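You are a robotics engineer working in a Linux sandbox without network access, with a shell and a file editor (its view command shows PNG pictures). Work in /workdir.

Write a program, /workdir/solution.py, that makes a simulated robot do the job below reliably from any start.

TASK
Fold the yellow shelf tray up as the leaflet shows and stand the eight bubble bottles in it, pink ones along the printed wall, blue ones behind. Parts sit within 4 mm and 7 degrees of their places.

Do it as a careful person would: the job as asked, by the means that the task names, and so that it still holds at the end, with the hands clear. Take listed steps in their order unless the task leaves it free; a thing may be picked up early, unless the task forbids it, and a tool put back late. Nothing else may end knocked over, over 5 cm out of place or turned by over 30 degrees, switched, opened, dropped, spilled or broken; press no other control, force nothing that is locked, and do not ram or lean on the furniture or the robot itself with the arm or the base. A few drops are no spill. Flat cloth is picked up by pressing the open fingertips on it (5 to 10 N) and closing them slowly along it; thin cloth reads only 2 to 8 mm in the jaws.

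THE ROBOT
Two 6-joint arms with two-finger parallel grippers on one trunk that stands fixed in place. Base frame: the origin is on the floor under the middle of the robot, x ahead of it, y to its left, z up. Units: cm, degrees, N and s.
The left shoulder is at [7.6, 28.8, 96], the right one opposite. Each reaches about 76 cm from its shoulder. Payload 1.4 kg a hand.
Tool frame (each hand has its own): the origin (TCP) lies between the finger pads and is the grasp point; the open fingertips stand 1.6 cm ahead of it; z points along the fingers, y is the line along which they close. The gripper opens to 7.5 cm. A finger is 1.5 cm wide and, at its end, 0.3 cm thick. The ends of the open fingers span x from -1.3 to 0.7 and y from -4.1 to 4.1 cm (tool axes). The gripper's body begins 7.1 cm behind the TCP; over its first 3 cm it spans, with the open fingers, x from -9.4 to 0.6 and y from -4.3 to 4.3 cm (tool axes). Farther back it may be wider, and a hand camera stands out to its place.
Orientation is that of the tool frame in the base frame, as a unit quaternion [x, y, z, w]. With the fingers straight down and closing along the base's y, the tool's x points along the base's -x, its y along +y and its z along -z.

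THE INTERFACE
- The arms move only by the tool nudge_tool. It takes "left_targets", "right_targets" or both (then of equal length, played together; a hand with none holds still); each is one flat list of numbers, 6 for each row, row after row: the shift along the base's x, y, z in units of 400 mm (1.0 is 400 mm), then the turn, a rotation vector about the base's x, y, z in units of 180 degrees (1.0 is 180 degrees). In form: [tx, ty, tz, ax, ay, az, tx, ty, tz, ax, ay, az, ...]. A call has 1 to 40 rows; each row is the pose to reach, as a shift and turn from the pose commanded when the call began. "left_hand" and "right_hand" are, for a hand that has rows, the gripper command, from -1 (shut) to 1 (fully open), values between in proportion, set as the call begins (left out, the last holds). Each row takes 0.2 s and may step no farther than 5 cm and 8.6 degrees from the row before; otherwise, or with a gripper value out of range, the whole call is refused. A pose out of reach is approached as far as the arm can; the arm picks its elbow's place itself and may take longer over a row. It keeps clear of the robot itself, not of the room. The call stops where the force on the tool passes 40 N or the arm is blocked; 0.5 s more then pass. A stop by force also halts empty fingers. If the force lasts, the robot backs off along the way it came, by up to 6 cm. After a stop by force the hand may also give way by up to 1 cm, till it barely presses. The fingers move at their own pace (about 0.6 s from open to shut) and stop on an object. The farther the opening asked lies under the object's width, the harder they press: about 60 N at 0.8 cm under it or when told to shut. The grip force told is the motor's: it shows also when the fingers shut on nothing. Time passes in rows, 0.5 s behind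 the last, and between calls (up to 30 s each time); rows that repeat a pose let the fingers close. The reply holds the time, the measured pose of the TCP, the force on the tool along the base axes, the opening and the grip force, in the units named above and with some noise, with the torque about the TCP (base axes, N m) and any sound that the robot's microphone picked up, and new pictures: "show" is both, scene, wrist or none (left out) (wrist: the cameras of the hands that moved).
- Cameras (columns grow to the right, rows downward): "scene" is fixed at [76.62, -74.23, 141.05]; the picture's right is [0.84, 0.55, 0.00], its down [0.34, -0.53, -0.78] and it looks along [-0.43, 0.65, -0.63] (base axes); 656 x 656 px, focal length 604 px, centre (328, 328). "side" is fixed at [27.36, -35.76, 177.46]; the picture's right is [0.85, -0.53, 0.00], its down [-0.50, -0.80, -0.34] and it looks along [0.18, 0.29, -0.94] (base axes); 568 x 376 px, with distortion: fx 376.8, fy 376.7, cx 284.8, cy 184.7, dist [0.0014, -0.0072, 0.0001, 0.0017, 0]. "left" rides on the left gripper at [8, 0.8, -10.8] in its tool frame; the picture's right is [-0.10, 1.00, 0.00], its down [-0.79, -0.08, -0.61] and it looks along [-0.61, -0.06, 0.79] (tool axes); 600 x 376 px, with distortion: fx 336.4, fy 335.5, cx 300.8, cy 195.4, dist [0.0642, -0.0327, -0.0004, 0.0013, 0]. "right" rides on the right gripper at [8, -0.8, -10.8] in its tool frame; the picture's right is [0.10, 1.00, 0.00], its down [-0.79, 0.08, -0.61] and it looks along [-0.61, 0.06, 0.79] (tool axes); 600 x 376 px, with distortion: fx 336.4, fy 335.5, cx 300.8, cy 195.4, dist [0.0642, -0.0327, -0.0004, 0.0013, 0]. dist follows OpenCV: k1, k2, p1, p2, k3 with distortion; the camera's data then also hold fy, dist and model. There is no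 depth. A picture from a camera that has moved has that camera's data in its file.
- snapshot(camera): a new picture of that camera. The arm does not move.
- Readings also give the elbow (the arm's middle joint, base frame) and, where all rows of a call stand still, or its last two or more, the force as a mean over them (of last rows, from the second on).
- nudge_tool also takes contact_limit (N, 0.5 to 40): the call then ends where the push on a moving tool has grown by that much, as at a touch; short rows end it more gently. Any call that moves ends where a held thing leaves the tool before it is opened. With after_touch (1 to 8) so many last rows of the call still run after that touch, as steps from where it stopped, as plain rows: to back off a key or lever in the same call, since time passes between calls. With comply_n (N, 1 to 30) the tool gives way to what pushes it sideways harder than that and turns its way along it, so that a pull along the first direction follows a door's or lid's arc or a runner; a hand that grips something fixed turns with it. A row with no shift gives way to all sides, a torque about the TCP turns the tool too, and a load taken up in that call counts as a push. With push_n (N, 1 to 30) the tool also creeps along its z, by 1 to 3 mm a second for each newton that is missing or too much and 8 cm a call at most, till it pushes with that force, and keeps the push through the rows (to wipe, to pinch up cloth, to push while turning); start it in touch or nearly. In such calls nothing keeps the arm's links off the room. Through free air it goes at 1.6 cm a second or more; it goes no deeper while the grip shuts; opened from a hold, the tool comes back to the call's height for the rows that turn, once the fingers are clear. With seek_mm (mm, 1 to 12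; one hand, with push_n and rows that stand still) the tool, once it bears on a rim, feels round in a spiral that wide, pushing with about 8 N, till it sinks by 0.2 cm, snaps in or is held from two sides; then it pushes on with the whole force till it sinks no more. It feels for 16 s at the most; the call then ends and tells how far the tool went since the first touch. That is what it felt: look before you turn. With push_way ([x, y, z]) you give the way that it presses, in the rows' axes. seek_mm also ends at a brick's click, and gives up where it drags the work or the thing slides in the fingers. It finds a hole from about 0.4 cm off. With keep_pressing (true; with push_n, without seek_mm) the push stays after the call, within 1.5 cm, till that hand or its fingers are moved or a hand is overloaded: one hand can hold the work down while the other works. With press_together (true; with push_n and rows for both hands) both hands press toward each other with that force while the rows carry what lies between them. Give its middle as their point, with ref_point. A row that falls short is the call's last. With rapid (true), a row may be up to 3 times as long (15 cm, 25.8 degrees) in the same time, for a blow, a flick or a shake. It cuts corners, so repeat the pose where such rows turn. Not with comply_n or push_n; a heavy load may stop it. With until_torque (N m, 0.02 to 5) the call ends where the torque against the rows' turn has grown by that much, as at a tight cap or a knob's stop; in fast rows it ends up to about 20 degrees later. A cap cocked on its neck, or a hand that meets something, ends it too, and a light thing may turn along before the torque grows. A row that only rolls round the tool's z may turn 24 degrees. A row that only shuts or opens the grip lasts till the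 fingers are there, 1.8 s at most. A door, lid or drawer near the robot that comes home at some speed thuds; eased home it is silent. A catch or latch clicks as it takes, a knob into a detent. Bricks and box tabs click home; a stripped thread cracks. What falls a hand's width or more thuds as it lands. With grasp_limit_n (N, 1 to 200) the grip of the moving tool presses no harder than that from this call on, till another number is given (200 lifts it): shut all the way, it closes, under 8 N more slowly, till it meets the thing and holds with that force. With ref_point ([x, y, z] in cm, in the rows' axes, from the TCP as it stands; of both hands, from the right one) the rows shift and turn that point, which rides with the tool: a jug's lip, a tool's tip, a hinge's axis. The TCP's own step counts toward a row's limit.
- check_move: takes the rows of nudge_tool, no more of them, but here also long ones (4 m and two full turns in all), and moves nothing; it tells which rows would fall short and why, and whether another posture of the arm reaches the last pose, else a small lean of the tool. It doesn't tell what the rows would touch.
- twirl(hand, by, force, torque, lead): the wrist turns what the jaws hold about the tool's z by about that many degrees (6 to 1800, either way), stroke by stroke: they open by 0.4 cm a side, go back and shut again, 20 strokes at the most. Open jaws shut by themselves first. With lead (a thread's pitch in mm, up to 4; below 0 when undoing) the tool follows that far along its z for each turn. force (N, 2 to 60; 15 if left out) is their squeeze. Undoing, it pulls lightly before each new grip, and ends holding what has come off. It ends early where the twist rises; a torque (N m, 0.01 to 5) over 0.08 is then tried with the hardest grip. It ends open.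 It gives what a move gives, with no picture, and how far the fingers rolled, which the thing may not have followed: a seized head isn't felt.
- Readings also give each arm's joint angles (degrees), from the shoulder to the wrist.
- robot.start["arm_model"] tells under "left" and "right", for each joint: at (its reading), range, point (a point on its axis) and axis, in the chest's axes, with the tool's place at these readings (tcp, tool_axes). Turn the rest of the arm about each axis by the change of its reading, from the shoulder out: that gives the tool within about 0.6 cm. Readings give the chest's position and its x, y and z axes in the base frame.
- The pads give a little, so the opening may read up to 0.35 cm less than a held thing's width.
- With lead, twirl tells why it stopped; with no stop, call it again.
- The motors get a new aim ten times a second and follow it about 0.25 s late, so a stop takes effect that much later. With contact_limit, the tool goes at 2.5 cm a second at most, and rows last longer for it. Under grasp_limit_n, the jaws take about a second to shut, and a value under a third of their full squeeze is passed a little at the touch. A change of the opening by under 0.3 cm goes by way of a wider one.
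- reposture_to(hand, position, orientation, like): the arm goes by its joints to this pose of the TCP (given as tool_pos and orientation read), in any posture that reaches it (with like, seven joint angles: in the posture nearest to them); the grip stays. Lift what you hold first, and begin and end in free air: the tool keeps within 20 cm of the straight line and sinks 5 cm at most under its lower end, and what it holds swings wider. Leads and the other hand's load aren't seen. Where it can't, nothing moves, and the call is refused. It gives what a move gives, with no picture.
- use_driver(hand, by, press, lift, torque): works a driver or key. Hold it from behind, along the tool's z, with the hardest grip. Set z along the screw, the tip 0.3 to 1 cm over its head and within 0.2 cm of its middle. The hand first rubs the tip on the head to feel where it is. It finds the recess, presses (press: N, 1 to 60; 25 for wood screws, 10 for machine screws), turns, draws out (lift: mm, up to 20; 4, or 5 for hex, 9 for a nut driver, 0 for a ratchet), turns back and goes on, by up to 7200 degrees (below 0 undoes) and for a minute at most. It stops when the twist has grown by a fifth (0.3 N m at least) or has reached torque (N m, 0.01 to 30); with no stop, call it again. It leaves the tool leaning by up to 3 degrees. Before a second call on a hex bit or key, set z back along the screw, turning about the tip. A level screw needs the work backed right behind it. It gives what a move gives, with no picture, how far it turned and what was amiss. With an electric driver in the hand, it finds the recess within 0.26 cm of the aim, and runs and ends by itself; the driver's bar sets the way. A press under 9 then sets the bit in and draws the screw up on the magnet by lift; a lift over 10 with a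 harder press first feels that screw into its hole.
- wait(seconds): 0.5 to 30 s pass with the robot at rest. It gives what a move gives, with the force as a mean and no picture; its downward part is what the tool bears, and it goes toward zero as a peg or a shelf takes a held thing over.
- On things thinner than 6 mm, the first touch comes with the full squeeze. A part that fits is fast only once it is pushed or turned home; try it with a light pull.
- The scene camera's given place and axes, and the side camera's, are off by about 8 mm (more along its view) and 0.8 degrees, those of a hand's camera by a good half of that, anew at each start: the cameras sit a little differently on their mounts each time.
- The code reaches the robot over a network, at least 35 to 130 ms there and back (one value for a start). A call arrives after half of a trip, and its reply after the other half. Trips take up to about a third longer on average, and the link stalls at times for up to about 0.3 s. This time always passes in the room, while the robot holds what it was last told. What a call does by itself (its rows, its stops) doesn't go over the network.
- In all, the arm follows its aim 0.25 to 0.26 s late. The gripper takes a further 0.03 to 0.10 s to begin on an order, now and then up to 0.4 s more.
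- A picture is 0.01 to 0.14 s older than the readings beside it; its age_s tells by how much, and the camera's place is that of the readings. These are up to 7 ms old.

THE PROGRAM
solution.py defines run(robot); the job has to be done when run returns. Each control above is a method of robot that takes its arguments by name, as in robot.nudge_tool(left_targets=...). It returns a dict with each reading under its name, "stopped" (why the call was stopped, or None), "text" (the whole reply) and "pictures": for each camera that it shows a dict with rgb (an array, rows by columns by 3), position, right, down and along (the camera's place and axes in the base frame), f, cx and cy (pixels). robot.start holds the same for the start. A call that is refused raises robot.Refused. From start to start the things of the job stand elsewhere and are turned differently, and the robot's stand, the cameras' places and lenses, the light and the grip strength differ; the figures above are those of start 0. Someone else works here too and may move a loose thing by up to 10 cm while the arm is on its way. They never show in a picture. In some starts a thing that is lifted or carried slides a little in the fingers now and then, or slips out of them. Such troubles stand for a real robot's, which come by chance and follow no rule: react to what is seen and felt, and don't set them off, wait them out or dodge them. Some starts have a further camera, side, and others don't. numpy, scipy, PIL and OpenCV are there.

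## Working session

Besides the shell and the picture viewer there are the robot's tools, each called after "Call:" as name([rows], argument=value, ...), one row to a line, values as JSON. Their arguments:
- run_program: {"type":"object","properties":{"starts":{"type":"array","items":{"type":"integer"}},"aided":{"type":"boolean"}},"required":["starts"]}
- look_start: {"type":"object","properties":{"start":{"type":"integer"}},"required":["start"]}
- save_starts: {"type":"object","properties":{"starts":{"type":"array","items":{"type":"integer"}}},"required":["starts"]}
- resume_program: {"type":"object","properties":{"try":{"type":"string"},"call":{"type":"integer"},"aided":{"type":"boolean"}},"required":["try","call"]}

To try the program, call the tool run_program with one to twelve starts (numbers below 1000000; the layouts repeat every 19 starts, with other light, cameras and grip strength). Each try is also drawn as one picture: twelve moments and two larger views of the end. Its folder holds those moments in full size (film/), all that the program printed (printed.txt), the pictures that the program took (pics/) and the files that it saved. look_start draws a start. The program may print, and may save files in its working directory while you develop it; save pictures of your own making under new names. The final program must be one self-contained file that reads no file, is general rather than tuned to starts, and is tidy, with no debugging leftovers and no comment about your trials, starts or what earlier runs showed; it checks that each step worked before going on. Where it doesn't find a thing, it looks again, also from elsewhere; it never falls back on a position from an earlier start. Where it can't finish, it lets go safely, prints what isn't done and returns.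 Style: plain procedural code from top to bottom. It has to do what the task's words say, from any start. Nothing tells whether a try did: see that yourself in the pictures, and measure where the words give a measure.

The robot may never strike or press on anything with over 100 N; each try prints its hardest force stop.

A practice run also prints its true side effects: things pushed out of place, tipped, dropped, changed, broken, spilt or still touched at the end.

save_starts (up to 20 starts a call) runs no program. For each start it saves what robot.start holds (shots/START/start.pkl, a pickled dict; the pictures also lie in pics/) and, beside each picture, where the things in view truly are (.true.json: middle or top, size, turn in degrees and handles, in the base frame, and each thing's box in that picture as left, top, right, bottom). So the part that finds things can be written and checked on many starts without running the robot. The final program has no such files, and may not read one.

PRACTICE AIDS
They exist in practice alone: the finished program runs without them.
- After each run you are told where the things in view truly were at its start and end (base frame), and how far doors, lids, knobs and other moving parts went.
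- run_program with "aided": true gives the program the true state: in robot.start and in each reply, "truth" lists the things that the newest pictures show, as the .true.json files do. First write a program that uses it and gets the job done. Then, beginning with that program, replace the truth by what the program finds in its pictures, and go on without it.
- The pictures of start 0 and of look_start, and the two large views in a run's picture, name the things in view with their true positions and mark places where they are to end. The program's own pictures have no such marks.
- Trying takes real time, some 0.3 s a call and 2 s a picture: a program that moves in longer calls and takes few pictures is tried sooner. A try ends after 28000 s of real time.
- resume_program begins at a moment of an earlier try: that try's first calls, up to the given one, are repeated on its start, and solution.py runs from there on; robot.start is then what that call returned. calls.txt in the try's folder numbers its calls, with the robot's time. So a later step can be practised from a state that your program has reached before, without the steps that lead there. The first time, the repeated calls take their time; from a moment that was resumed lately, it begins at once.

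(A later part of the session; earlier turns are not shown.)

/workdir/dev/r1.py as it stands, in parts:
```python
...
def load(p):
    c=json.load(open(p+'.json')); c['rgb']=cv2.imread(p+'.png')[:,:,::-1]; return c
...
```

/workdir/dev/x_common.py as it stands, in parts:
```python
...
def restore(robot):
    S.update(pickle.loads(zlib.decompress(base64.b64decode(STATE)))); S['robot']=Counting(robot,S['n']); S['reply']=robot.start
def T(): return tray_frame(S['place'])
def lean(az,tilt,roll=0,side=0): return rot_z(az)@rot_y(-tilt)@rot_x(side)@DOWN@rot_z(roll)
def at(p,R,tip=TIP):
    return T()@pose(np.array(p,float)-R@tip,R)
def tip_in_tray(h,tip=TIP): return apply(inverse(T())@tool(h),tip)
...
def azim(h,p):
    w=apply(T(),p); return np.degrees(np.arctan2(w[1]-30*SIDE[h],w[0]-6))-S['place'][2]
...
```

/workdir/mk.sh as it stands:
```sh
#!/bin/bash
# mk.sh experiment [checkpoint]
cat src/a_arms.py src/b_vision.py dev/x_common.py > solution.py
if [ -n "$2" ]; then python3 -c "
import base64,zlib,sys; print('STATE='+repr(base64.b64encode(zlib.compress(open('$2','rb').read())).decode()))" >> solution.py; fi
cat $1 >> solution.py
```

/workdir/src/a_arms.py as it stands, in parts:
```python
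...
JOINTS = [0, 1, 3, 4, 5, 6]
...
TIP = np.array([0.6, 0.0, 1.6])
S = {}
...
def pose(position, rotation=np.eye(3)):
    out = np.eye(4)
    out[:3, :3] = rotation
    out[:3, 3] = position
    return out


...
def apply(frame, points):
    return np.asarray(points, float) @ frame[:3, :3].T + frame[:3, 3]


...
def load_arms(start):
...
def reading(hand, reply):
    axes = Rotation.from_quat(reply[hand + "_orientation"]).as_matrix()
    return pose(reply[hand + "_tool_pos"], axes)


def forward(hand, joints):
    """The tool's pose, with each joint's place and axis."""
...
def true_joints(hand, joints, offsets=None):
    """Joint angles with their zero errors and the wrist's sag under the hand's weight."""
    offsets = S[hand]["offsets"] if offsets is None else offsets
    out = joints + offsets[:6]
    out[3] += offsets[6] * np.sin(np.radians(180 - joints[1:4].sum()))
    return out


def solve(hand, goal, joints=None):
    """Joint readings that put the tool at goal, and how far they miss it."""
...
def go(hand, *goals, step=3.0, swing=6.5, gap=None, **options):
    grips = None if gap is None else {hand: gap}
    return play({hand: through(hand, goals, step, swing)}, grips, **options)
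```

View /workdir/pics/a.png

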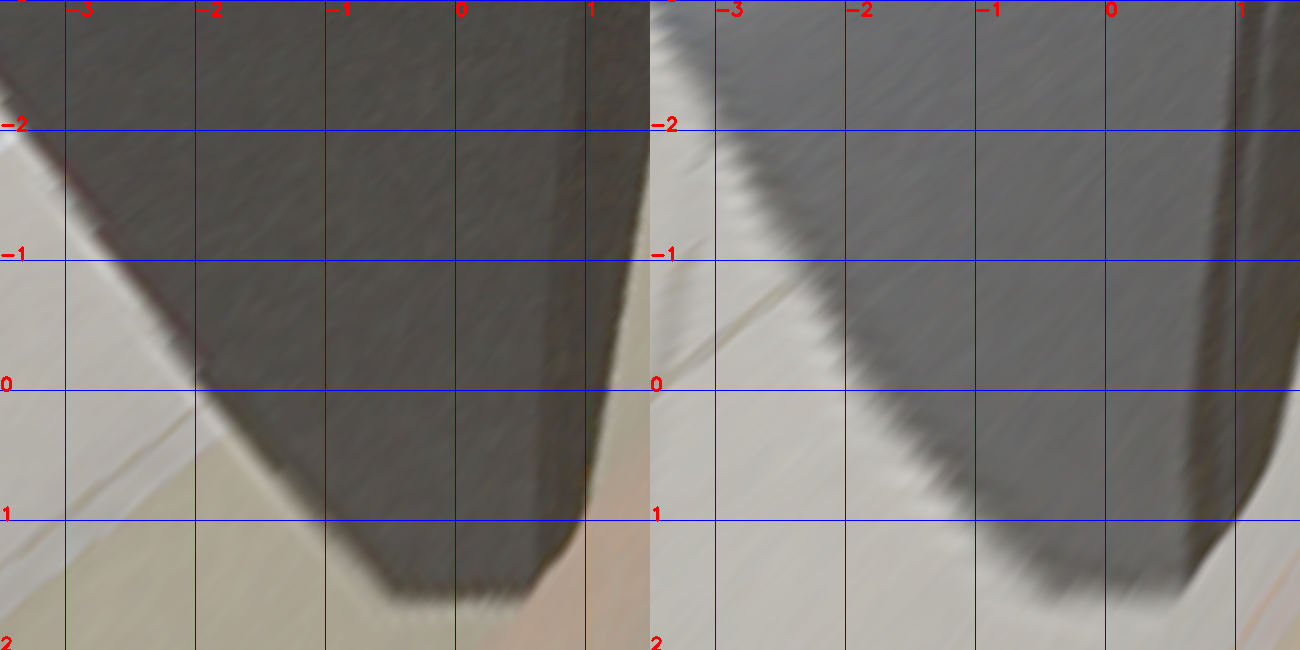

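```bash
cd /workdir; cat > dev/t.py <<'EOF'
exec(open('src/a_arms.py').read()+open('src/b_vision.py').read())
import pickle
np.set_printoptions(suppress=True,precision=2,linewidth=200)
for s in (0,10,12):
    st,log=pickle.load(open(f'runs/003_start{s}/log.pkl','rb')); load_arms(st)
    D=[];Tq=[]
    for h,cmd,r in log:
        q=np.array(r[h+'_joint angles'])[JOINTS]; q=solve(h,reading(h,r),q)[0]; qc=solve(h,pose(cmd[0],cmd[1].as_matrix()),q)[0]
        t,P,A=forward(h,q); J=np.vstack([np.cross(A,t[:3,3]-P).T/100,A.T])
        tau=-J.T@np.r_[r[h+'_force'],r[h+'_torque']]
        D.append(np.radians(qc-q)); Tq.append(tau)
    D=np.array(D);Tq=np.array(Tq)
    print(s,'kp',(D*Tq).sum(0)/(D*D).sum(0),'corr',np.array([np.corrcoef(D[:,i],Tq[:,i])[0,1] for i in range(6)]),'|dq|',np.degrees(np.abs(D)).mean(0),'|tau|',np.abs(Tq).mean(0))
print(np.degrees(D)); print(Tq)
EOF
python3 dev/t.py
```

```text
0 kp [-47.72 -15.21   2.78 -28.83  -6.08   0.85] corr [-0.24 -0.26  0.01 -0.44 -0.44  0.11] |dq| [0.07 0.27 0.29 0.36 0.42 0.61] |tau| [0.27 0.23 0.57 0.49 0.08 0.04]
10 kp [ 42.21 -15.93  17.17 -43.68   4.04   2.74] corr [ 0.23 -0.33  0.33 -0.6   0.37  0.37] |dq| [0.09 0.36 0.39 0.49 0.49 0.5 ] |tau| [0.21 0.35 0.69 0.62 0.09 0.06]
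12 kp [-47.15  -8.03 -34.89   7.42   4.29   1.41] corr [-0.42 -0.12 -0.29  0.08  0.4   0.37] |dq| [0.1  0.2  0.28 0.45 0.48 0.55] |tau| [0.18 0.2  0.57 0.48 0.07 0.03]
[[ 0.19 -0.06  0.61 -0.2  -0.36 -0.47]
 [ 0.16 -0.08 -0.32  0.07 -0.33 -0.29]
 [ 0.1   0.01 -0.18 -0.19  0.67 -0.2 ]
 [-0.23  0.32  0.33 -0.65 -0.68  0.48]
 [ 0.06 -0.37  0.02 -0.29  0.61 -0.6 ]
 [ 0.08  0.32 -0.18  0.41  0.68 -0.44]
 [ 0.01  0.15 -0.55  0.64 -0.38  0.72]
 [-0.13  0.07 -0.27 -0.35 -0.66  0.29]
 [ 0.12  0.47 -0.4   0.33  0.62 -0.35]
 [-0.13 -0.35  0.32 -0.56 -0.56 -0.66]
 [-0.03  0.24 -0.3   0.61 -0.44  0.74]
 [-0.06  0.08  0.09 -0.45 -0.45 -0.62]
 [-0.15  0.04  0.09 -0.59  0.17  0.71]
 [-0.03 -0.3   0.21 -0.57 -0.57  0.72]
 [ 0.05  0.16  0.16 -0.66  0.32 -0.8 ]
 [-0.05 -0.31  0.24  0.1  -0.17 -0.56]
 [-0.11  0.06  0.53 -0.97 -0.53 -0.54]
 [-0.09 -0.22  0.21 -0.56  0.47  0.71]]
[[-0.45 -0.65 -1.09 -0.72  0.22 -0.02]
 [ 0.01  0.11  0.73  0.66 -0.07 -0.02]
 [-0.14 -0.09  0.7   0.69  0.06  0.03]
 [ 0.02  0.17  0.02 -0.08 -0.    0.  ]
 [-0.17  0.15  0.49  0.29  0.13 -0.05]
 [ 0.19  0.03 -0.16 -0.15 -0.03 -0.05]
 [-0.03 -0.    0.26  0.36 -0.03  0.01]
 [ 0.21  0.25  0.58  0.33 -0.1   0.03]
 [ 0.2  -0.25 -0.84 -0.63 -0.05 -0.04]
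 [ 0.42 -0.19  0.13  0.18 -0.12  0.02]
 [ 0.3  -0.02 -0.73 -0.69 -0.14  0.  ]
 [ 0.25  0.02 -0.73 -0.73 -0.1  -0.1 ]
 [ 0.15 -0.06 -0.49 -0.47 -0.04 -0.01]
 [ 0.05  0.23  0.68  0.46 -0.03 -0.04]
 [ 0.18 -0.46 -0.76 -0.61  0.    0.  ]
 [ 0.23 -0.17  0.04  0.17 -0.09  0.  ]
 [ 0.09 -0.57 -1.02 -0.87 -0.05 -0.05]
 [-0.21  0.16  0.77  0.64  0.07  0.01]]
```

```bash
cd /workdir; cat > dev/t.py <<'EOF'
exec(open('src/a_arms.py').read()+open('src/b_vision.py').read())
import pickle
np.set_printoptions(suppress=True,precision=2,linewidth=200)
S.update(pickle.load(open('runs/005_start12/ck_held.pkl','rb')))
h='left'; q=np.array([30.3, 34.6, 116.0, 3.1, 87.4, 1.6]); F=np.array([-8.1,4.9,30.])
t,P,A=forward(h,q); J=np.vstack([np.cross(A,t[:3,3]-P).T/100,A.T])
tau=J.T@np.r_[F,0.17,0.17,0.03]; dq=q-S[h]['joints']
print(tau,dq,tau/np.radians(dq))
EOF
python3 dev/t.py
```

```text
[-0.01 -9.54 -2.99  0.44 -0.18  0.07] [ 0.02 -1.74 -0.23  2.8  -0.5   0.2 ] [-16.76 315.02 748.45   9.09  20.9   20.26]
```

```bash
cd /workdir; cat >> dev/x_common.py <<'EOF'
def jac(h,q,tip=np.zeros(3)):
    t,P,A=forward(h,true_joints(h,q)); return np.cross(A,apply(t,tip)-P).T/100
def qnow(h):
    q=np.array(S['reply'][h+'_joint angles'])[JOINTS]; return q
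EOF
cat > dev/e3.py <<'EOF'
def run(robot):
    restore(robot)
    h='right'; p=(3,-25+2.5,0); R=lean(azim(h,p),20); p=(12,-12,0)
    go(h,at((12,-12,14),R),at((12,-12,1.),R),gap=0,hold=1)
    go(h,at((12,-12,-.7),R),step=.4,hold=1)
    q0=S[h]['joints'].copy(); log=[]
    for j,d in ((0,0),(3,3),(3,6),(3,0),(3,-3),(3,-6),(3,0),(4,3),(4,6),(4,0),(4,-3),(4,-6),(4,0),(1,.4),(1,-.4),(2,.8),(2,-.8),(0,0)):
        q=q0.copy(); q[j]+=d
        go(h,forward(h,true_joints(h,q))[0],step=1,hold=3)
        qq=qnow(h); F=np.array(S['reply'][h+'_force'])
        print(j,d,'dq',S[h]['joints']-qq,'tau',-jac(h,qq,TIP).T@F,'F',F,tip_in_tray(h))
    S['reply']=S['robot'].wait(seconds=10); qq=qnow(h); F=np.array(S['reply'][h+'_force']); print('dq',S[h]['joints']-qq,F)
EOF
./mk.sh dev/e3.py runs/005_start12/ck_survey.pkl
```

```text
(no output)
```

Call:
resume_program(try="005_start12", call=19)

```text
start 12: the program ran to its end; ended at 75 s after 21 calls; force stops 0; side effects: none; picture: runs/010_start12/film.png
truly, at the start (base frame, cm): yellow shelf tray middle [41.3, 5.9, 74.1], turned -96.0 degrees; small bubble bottle middle [30.9, 36.8, 79.9], turned -14.0 degrees; small bubble bottle middle [32.9, -22.4, 79.9], turned -9.0 degrees; small bubble bottle middle [32.3, 43.9, 79.9], turned 5.0 degrees; small bubble bottle middle [36.4, -37.4, 79.9], turned 78.0 degrees; small bubble bottle middle [43.8, -26.0, 79.9], turned 88.0 degrees; small bubble bottle middle [38.5, 32.4, 79.9], turned 24.0 degrees; small bubble bottle middle [57.7, -31.5, 79.9], turned -5.0 degrees; small bubble bottle middle [56.7, 45.2, 79.9], turned 160.0 degrees; yellow shelf tray left front ear middle [35.0, 19.3, 74.1], turned to -0.0 degrees (shut 90.0, open 0.0); yellow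 shelf tray right front ear middle [32.2, -5.7, 74.1], turned to 0.0 degrees (shut 90.0, open 0.0); yellow shelf tray right inner wall middle [39.2, -12.5, 74.1], turned to -0.0 degrees (shut 90.0, open 0.0); yellow shelf tray right wall top middle [39.5, -9.8, 74.1], turned to -0.0 degrees (shut 90.0, open 0.0); yellow shelf tray left outer wall middle [42.8, 18.9, 74.1], turned to 0.0 degrees (shut 90.0, open 0.0); yellow shelf tray left wall top middle [43.1, 21.6, 74.1], turned to -0.0 degrees (shut 90.0, open 0.0); yellow shelf tray right outer wall middle [39.8, -7.0, 74.1], turned to 0.0 degrees (shut 90.0, open 0.0)
truly, at the end (base frame, cm): yellow shelf tray middle [41.3, 5.9, 74.1], turned -96.0 degrees; small bubble bottle middle [30.9, 36.8, 79.9], turned -14.0 degrees; small bubble bottle middle [32.9, -22.4, 79.9], turned -9.0 degrees; small bubble bottle middle [32.3, 43.9, 79.9], turned 5.0 degrees; small bubble bottle middle [36.4, -37.4, 79.9], turned 78.0 degrees; small bubble bottle middle [43.8, -26.0, 79.9], turned 88.0 degrees; small bubble bottle middle [38.5, 32.4, 79.9], turned 24.0 degrees; small bubble bottle middle [57.7, -31.5, 79.9], turned -5.0 degrees; small bubble bottle middle [56.7, 45.2, 79.9], turned 160.0 degrees; yellow shelf tray right back ear middle [47.6, -7.4, 74.1], turned to -0.0 degrees (shut 90.0, open 0.0); yellow shelf tray right outer wall middle [39.8, -7.0, 74.1], turned to 0.0 degrees (shut 90.0, open 0.0); yellow shelf tray back wall middle [49.2, 5.0, 74.1], turned to -0.0 degrees (shut 90.0, open 0.0); yellow shelf tray right wall top middle [39.5, -9.8, 74.1], turned to -0.0 degrees (shut 90.0, open 0.0); yellow shelf tray right inner wall middle [39.2, -12.5, 74.1], turned to -0.0 degrees (shut 90.0, open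 0.0); yellow shelf tray right front ear middle [32.2, -5.7, 74.1], turned to 0.0 degrees (shut 90.0, open 0.0); yellow shelf tray front wall middle [33.4, 6.8, 74.1], turned to -0.0 degrees (shut 90.0, open 0.0)
truly, parts that move: yellow shelf tray left front ear turns from 90 (shut) to 0 (open) degrees: -0 at the start, -0 to -0 on the way, -0 at the end; yellow shelf tray right front ear turns from 90 (shut) to 0 (open) degrees: 0 at the start, 0 to 0 on the way, 0 at the end; yellow shelf tray right inner wall turns from 90 (shut) to 0 (open) degrees: -0 at the start, -0 to -0 on the way, -0 at the end; yellow shelf tray right wall top turns from 90 (shut) to 0 (open) degrees: -0 at the start, -0 to -0 on the way, -0 at the end; yellow shelf tray left outer wall turns from 90 (shut) to 0 (open) degrees: 0 at the start, 0 to 0 on the way, 0 at the end; yellow shelf tray left wall top turns from 90 (shut) to 0 (open) degrees: -0 at the start, -0 to -0 on the way, -0 at the end; yellow shelf tray right outer wall turns from 90 (shut) to 0 (open) degrees: 0 at the start, 0 to 0 on the way, 0 at the end; yellow shelf tray left inner wall turns from 90 (shut) to 0 (open) degrees: -0 at the start, -0 to -0 on the way, -0 at the end
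0 0 dq [-0.02  0.52 -0.03 -0.78  0.37  0.24] tau [-0.15  2.43  0.93 -0.21  0.05 -0.01] F [-1.6 -0.5  5.6] [ 11.81 -12.05  -0.33]
3 3 dq [-0.02  0.42  0.07  1.92  0.37  0.24] tau [ 0.49  1.31  0.89  0.28 -0.17  0.04] F [ 1.1 -0.5  2.3] [ 11.75 -12.07  -0.31]
3 6 dq [-0.02  0.32  0.47  3.12  0.27  0.24] tau [ 0.25  1.59  0.77  0.01 -0.09  0.03] F [-0.1 -0.6  3.4] [ 11.28 -12.44  -0.37]
3 0 dq [ 0.08  0.62 -0.23 -1.68  0.27  0.24] tau [ 0.09  4.29  2.24  0.22 -0.04  0.01] F [-0.2 -0.3  8.8] [ 11.48 -12.34  -0.34]
3 -3 dq [ 0.18  0.62 -0.23 -4.48  0.37  0.24] tau [-0.4   3.09  0.18 -1.32  0.14 -0.01] F [-6.  -2.2  9.1] [ 11.56 -12.35  -0.37]
3 -6 dq [-0.02  0.32  0.07 -5.68  0.27  0.14] tau [-0.07 -0.71 -1.98 -1.68  0.02  0.03] F [-6.1 -3.   1.6] [ 12.29 -11.79  -0.31]
3 0 dq [-0.02  0.22 -0.03  2.42  0.17  0.24] tau [-0.    1.08  0.55  0.06 -0.    0.  ] F [-0.2 -0.1  2.2] [ 12.94 -11.34  -0.32]
4 3 dq [-0.02  0.42 -0.43  2.72  2.17  0.14] tau [-0.92  1.86  1.32  0.48  0.3  -0.09] F [0.3 2.1 3.1] [ 13.07 -11.66  -0.31]
4 6 dq [-0.12  0.42 -0.33  1.42  1.17 -0.46] tau [ 0.09  0.32 -0.44 -0.59 -0.06  0.03] F [-2.3 -1.3  1.8] [ 13.28 -12.9   -0.29]
4 0 dq [ 0.08  0.42 -0.33  1.22 -2.33  0.34] tau [ 0.83  2.02  1.    0.07 -0.32  0.09] F [ 0.3 -1.6  4.2] [ 12.92 -12.46  -0.31]
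4 -3 dq [ 0.38  0.62 -0.53  1.42 -4.13  0.74] tau [ 1.55  3.15  2.27  0.84 -0.56  0.14] F [ 3.4 -1.6  5.2] [ 12.85 -12.4   -0.33]
4 -6 dq [ 0.38  0.72 -0.83  1.62 -4.93  1.24] tau [ 2.57  3.46  2.24  0.66 -0.89  0.23] F [ 3.5 -3.7  6.2] [ 12.52 -11.87  -0.3 ]
4 0 dq [ 0.08  0.62 -0.63  1.22  0.77  0.54] tau [-0.35  1.42  0.94  0.29  0.12 -0.04] F [0.3 0.9 2.5] [ 12.32 -11.68  -0.3 ]
1 0.4 dq [ 0.08  1.11 -0.72  1.41  0.77  0.54] tau [ 0.01  3.79  2.4   0.67 -0.   -0.01] F [1.2 0.6 6.9] [ 12.3  -11.71  -0.39]
1 -0.4 dq [-0.02  0.42 -0.73  1.42  0.47  0.44] tau [ 0.12  0.6   0.49  0.21 -0.04  0.01] F [0.7 0.1 0.9] [ 12.35 -11.65  -0.25]
2 0.8 dq [-0.12  0.92 -0.43  1.82  0.27  0.44] tau [ 0.34  5.03  3.11  0.81 -0.13  0.02] F [1.6 0.1 9.3] [ 12.24 -11.71  -0.38]
2 -0.8 dq [-0.02  0.52 -0.73  0.92  0.27  0.44] tau [ 0.3  -0.76 -1.33 -0.99 -0.11  0.05] F [-3.2 -2.3  0.2] [ 12.5  -11.6   -0.15]
0 0 dq [-0.12  0.51 -0.33  0.92  0.17  0.44] tau [ 0.19  1.5   0.12 -0.58 -0.07  0.03] F [-2.5 -1.7  4.3] [ 12.29 -11.73  -0.33]
dq [-0.12  0.41 -0.23  0.72  0.07  0.44] [-2.4 -0.4  5.7]
```

```bash
cd /workdir && ls && cat src/a_arms.py && cat mk.sh
```

```text
dev
mk.sh
pics
runs
shots
solution.py
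src
start0
"""Fold a roll-end shelf tray and stand eight bottles in it.

Units are cm, degrees and N. The tray's frame has its origin on the table under the middle
of its floor, x toward the back wall, y toward the left end and z up.
"""
import cv2
import numpy as np
from scipy import ndimage
from scipy.optimize import least_squares
from scipy.spatial.transform import Rotation

HANDS = ("left", "right")
SIDE = {"left": 1, "right": -1}
OTHER = {"left": "right", "right": "left"}
JOINTS = [0, 1, 3, 4, 5, 6]
TABLE_Z = 74.0
UP = np.array([0.0, 0.0, 1.0])
DOWN = np.diag([-1.0, 1.0, -1.0])
TIP = np.array([0.6, 0.0, 1.6])

S = {}


class Trouble(Exception):
    """A step that could not be done."""


# ---------------------------------------------------------------- geometry

def unit(v):
    v = np.asarray(v, float)
    return v / np.linalg.norm(v, axis=-1, keepdims=True)


def turn(axis, degrees):
    x, y, z = axis
    k = np.array([[0, -z, y], [z, 0, -x], [-y, x, 0]], float)
    a = np.radians(degrees)
    return np.eye(3) + np.sin(a) * k + (1 - np.cos(a)) * k @ k


def rot_x(degrees):
    return turn((1, 0, 0), degrees)


def rot_y(degrees):
    return turn((0, 1, 0), degrees)


def rot_z(degrees):
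    return turn((0, 0, 1), degrees)


def rotvec(matrix):
    return Rotation.from_matrix(matrix).as_rotvec()


def from_rotvec(vector):
    return cv2.Rodrigues(np.asarray(vector, float))[0]


def pose(position, rotation=np.eye(3)):
    out = np.eye(4)
    out[:3, :3] = rotation
    out[:3, 3] = position
    return out


def inverse(frame):
    return pose(-frame[:3, :3].T @ frame[:3, 3], frame[:3, :3].T)


def apply(frame, points):
    return np.asarray(points, float) @ frame[:3, :3].T + frame[:3, 3]


def blend(a, b, t):
    swing = from_rotvec(t * rotvec(b[:3, :3] @ a[:3, :3].T))
    return pose(a[:3, 3] + t * (b[:3, 3] - a[:3, 3]), swing @ a[:3, :3])


def apart(a, b):
    """Distance and angle between two poses."""
    angle = np.degrees(np.linalg.norm(rotvec(b[:3, :3] @ a[:3, :3].T)))
    return np.linalg.norm(b[:3, 3] - a[:3, 3]), angle


# ---------------------------------------------------------------- arms

def load_arms(start):
    chest = np.array(start["chest position"], float)
    for hand in HANDS:
        model = start["arm_model"][hand]
        axes = Rotation.from_matrix(np.array(model["tool_axes"]).T).as_matrix()
        S[hand] = {
            "at": np.array(model["at"])[JOINTS],
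            "range": np.array(model["range"])[JOINTS],
            "points": np.array(model["point"])[JOINTS] + chest,
            "axes": unit(np.array(model["axis"])[JOINTS]),
            "home": pose(np.array(model["tcp"]) + chest, axes),
            "offsets": np.zeros(7),
            "trim": np.eye(4),
            "command": reading(hand, start),
            "joints": np.array(start[hand + "_joint angles"])[JOINTS],
        }


def reading(hand, reply):
    axes = Rotation.from_quat(reply[hand + "_orientation"]).as_matrix()
    return pose(reply[hand + "_tool_pos"], axes)


def forward(hand, joints):
    """The tool's pose, with each joint's place and axis."""
    arm = S[hand]
    frame, points, axes = np.eye(4), [], []
    for point, axis, angle in zip(arm["points"], arm["axes"], joints - arm["at"]):
        points.append(apply(frame, point))
        axes.append(frame[:3, :3] @ axis)
        swing = turn(axis, angle)
        frame = frame @ pose(point - swing @ point, swing)
    return frame @ arm["home"], np.array(points), np.array(axes)


def true_joints(hand, joints, offsets=None):
    """Joint angles with their zero errors and the wrist's sag under the hand's weight."""
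    offsets = S[hand]["offsets"] if offsets is None else offsets
    out = joints + offsets[:6]
    out[3] += offsets[6] * np.sin(np.radians(180 - joints[1:4].sum()))
    return out


def solve(hand, goal, joints=None):
    """Joint readings that put the tool at goal, and how far they miss it."""
    arm = S[hand]
    if joints is None:
        dx, dy = goal[:2, 3] - arm["points"][0, :2]
        joints = np.array([np.degrees(np.arctan2(dy, dx)) * arm["axes"][0, 2], 30, 70, 50, 90, 0])
    for _ in range(30):
        tool, points, axes = forward(hand, true_joints(hand, joints))
        error = np.r_[goal[:3, 3] - tool[:3, 3], 20 * rotvec(goal[:3, :3] @ tool[:3, :3].T)]
        if np.linalg.norm(error) < 0.01:
            break
        jacobian = np.vstack([np.cross(axes, tool[:3, 3] - points).T, 20 * axes.T])
        step = np.degrees(np.linalg.solve(jacobian.T @ jacobian + np.eye(6), jacobian.T @ error))
        step *= min(1.0, 25 / np.abs(step).max())
        joints = np.clip(joints + step, *arm["range"].T)
    return joints, np.linalg.norm(error)


def room(hand, goal):
    """Degrees that the tightest joint has to spare at goal; negative out of reach."""
    joints, miss = solve(hand, goal)
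    if miss > 0.05:
        return -miss
    low, high = S[hand]["range"].T
    return min((joints - low - [0, 0, 14, 0, 0, 0]).min(), (high - joints).min())


def corrected(hand, read, joints, offsets=None):
    """Where the tool truly is when the motors tell the pose read."""
    true = forward(hand, true_joints(hand, joints, offsets))[0]
    return true @ inverse(forward(hand, joints)[0]) @ read


def tool(hand):
    joints = np.array(S["reply"][hand + "_joint angles"])[JOINTS]
    return S[hand]["trim"] @ corrected(hand, reading(hand, S["reply"]), joints)


def aim(hand):
    """Where the tool was last told to be."""
    return S[hand]["trim"] @ corrected(hand, S[hand]["command"], S[hand]["joints"])


def line(start, goal, step=3.0, swing=6.5):
    distance, angle = apart(start, goal)
    count = max(1, int(np.ceil(distance / step)), int(np.ceil(angle / swing)))
    return [blend(start, goal, (i + 1) / count) for i in range(count)]


def through(hand, goals, step=3.0, swing=6.5):
    path = [aim(hand)]
    for goal in goals:
        path += line(path[-1], goal, step, swing)
    return path[1:]


def play(paths, grips=None, hold=0, **options):
    """Run the hands through their lists of poses; returns why a call stopped, or None."""
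    count = max(len(path) for path in paths.values()) + hold
    commands = {}
    for hand, path in paths.items():
        joints, commands[hand] = S[hand]["joints"], []
        for goal in path:
            joints, miss = solve(hand, inverse(S[hand]["trim"]) @ goal, joints)
            if miss > 0.3:
                raise Trouble(f"the {hand} arm cannot reach {goal[:3, 3].round(1)}")
            commands[hand].append((forward(hand, joints)[0], joints))
        commands[hand] += commands[hand][-1:] * (count - len(path))
    for hand, gap in (grips or {}).items():
        options[hand + "_hand"] = float(np.clip(gap / 3.75 - 1, -1, 1))
    for first in range(0, count, 40):
        for hand, rows in commands.items():
            base = S[hand]["command"]
            options[hand + "_targets"] = [
                float(value) for row, _ in rows[first:first + 40]
                for value in np.r_[(row[:3, 3] - base[:3, 3]) / 40,
                                   rotvec(row[:3, :3] @ base[:3, :3].T) / np.pi]]
        reply = S["reply"] = S["robot"].nudge_tool(**options)
        stopped = reply["stopped"] or next(
            (text for text in reply["text"].splitlines() if "out of reach" in text), None)
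        for hand, rows in commands.items():
            S[hand]["command"], S[hand]["joints"] = rows[first:first + 40][-1]
            if stopped:
                S[hand]["command"] = reading(hand, reply)
                S[hand]["joints"] = np.array(reply[hand + "_joint angles"])[JOINTS]
        if stopped:
            return stopped
    return None


def go(hand, *goals, step=3.0, swing=6.5, gap=None, **options):
    grips = None if gap is None else {hand: gap}
    return play({hand: through(hand, goals, step, swing)}, grips, **options)

#!/bin/bash
# mk.sh experiment [checkpoint]
cat src/a_arms.py src/b_vision.py dev/x_common.py > solution.py
if [ -n "$2" ]; then python3 -c "
import base64,zlib,sys; print('STATE='+repr(base64.b64encode(zlib.compress(open('$2','rb').read())).decode()))" >> solution.py; fi
cat $1 >> solution.py
```

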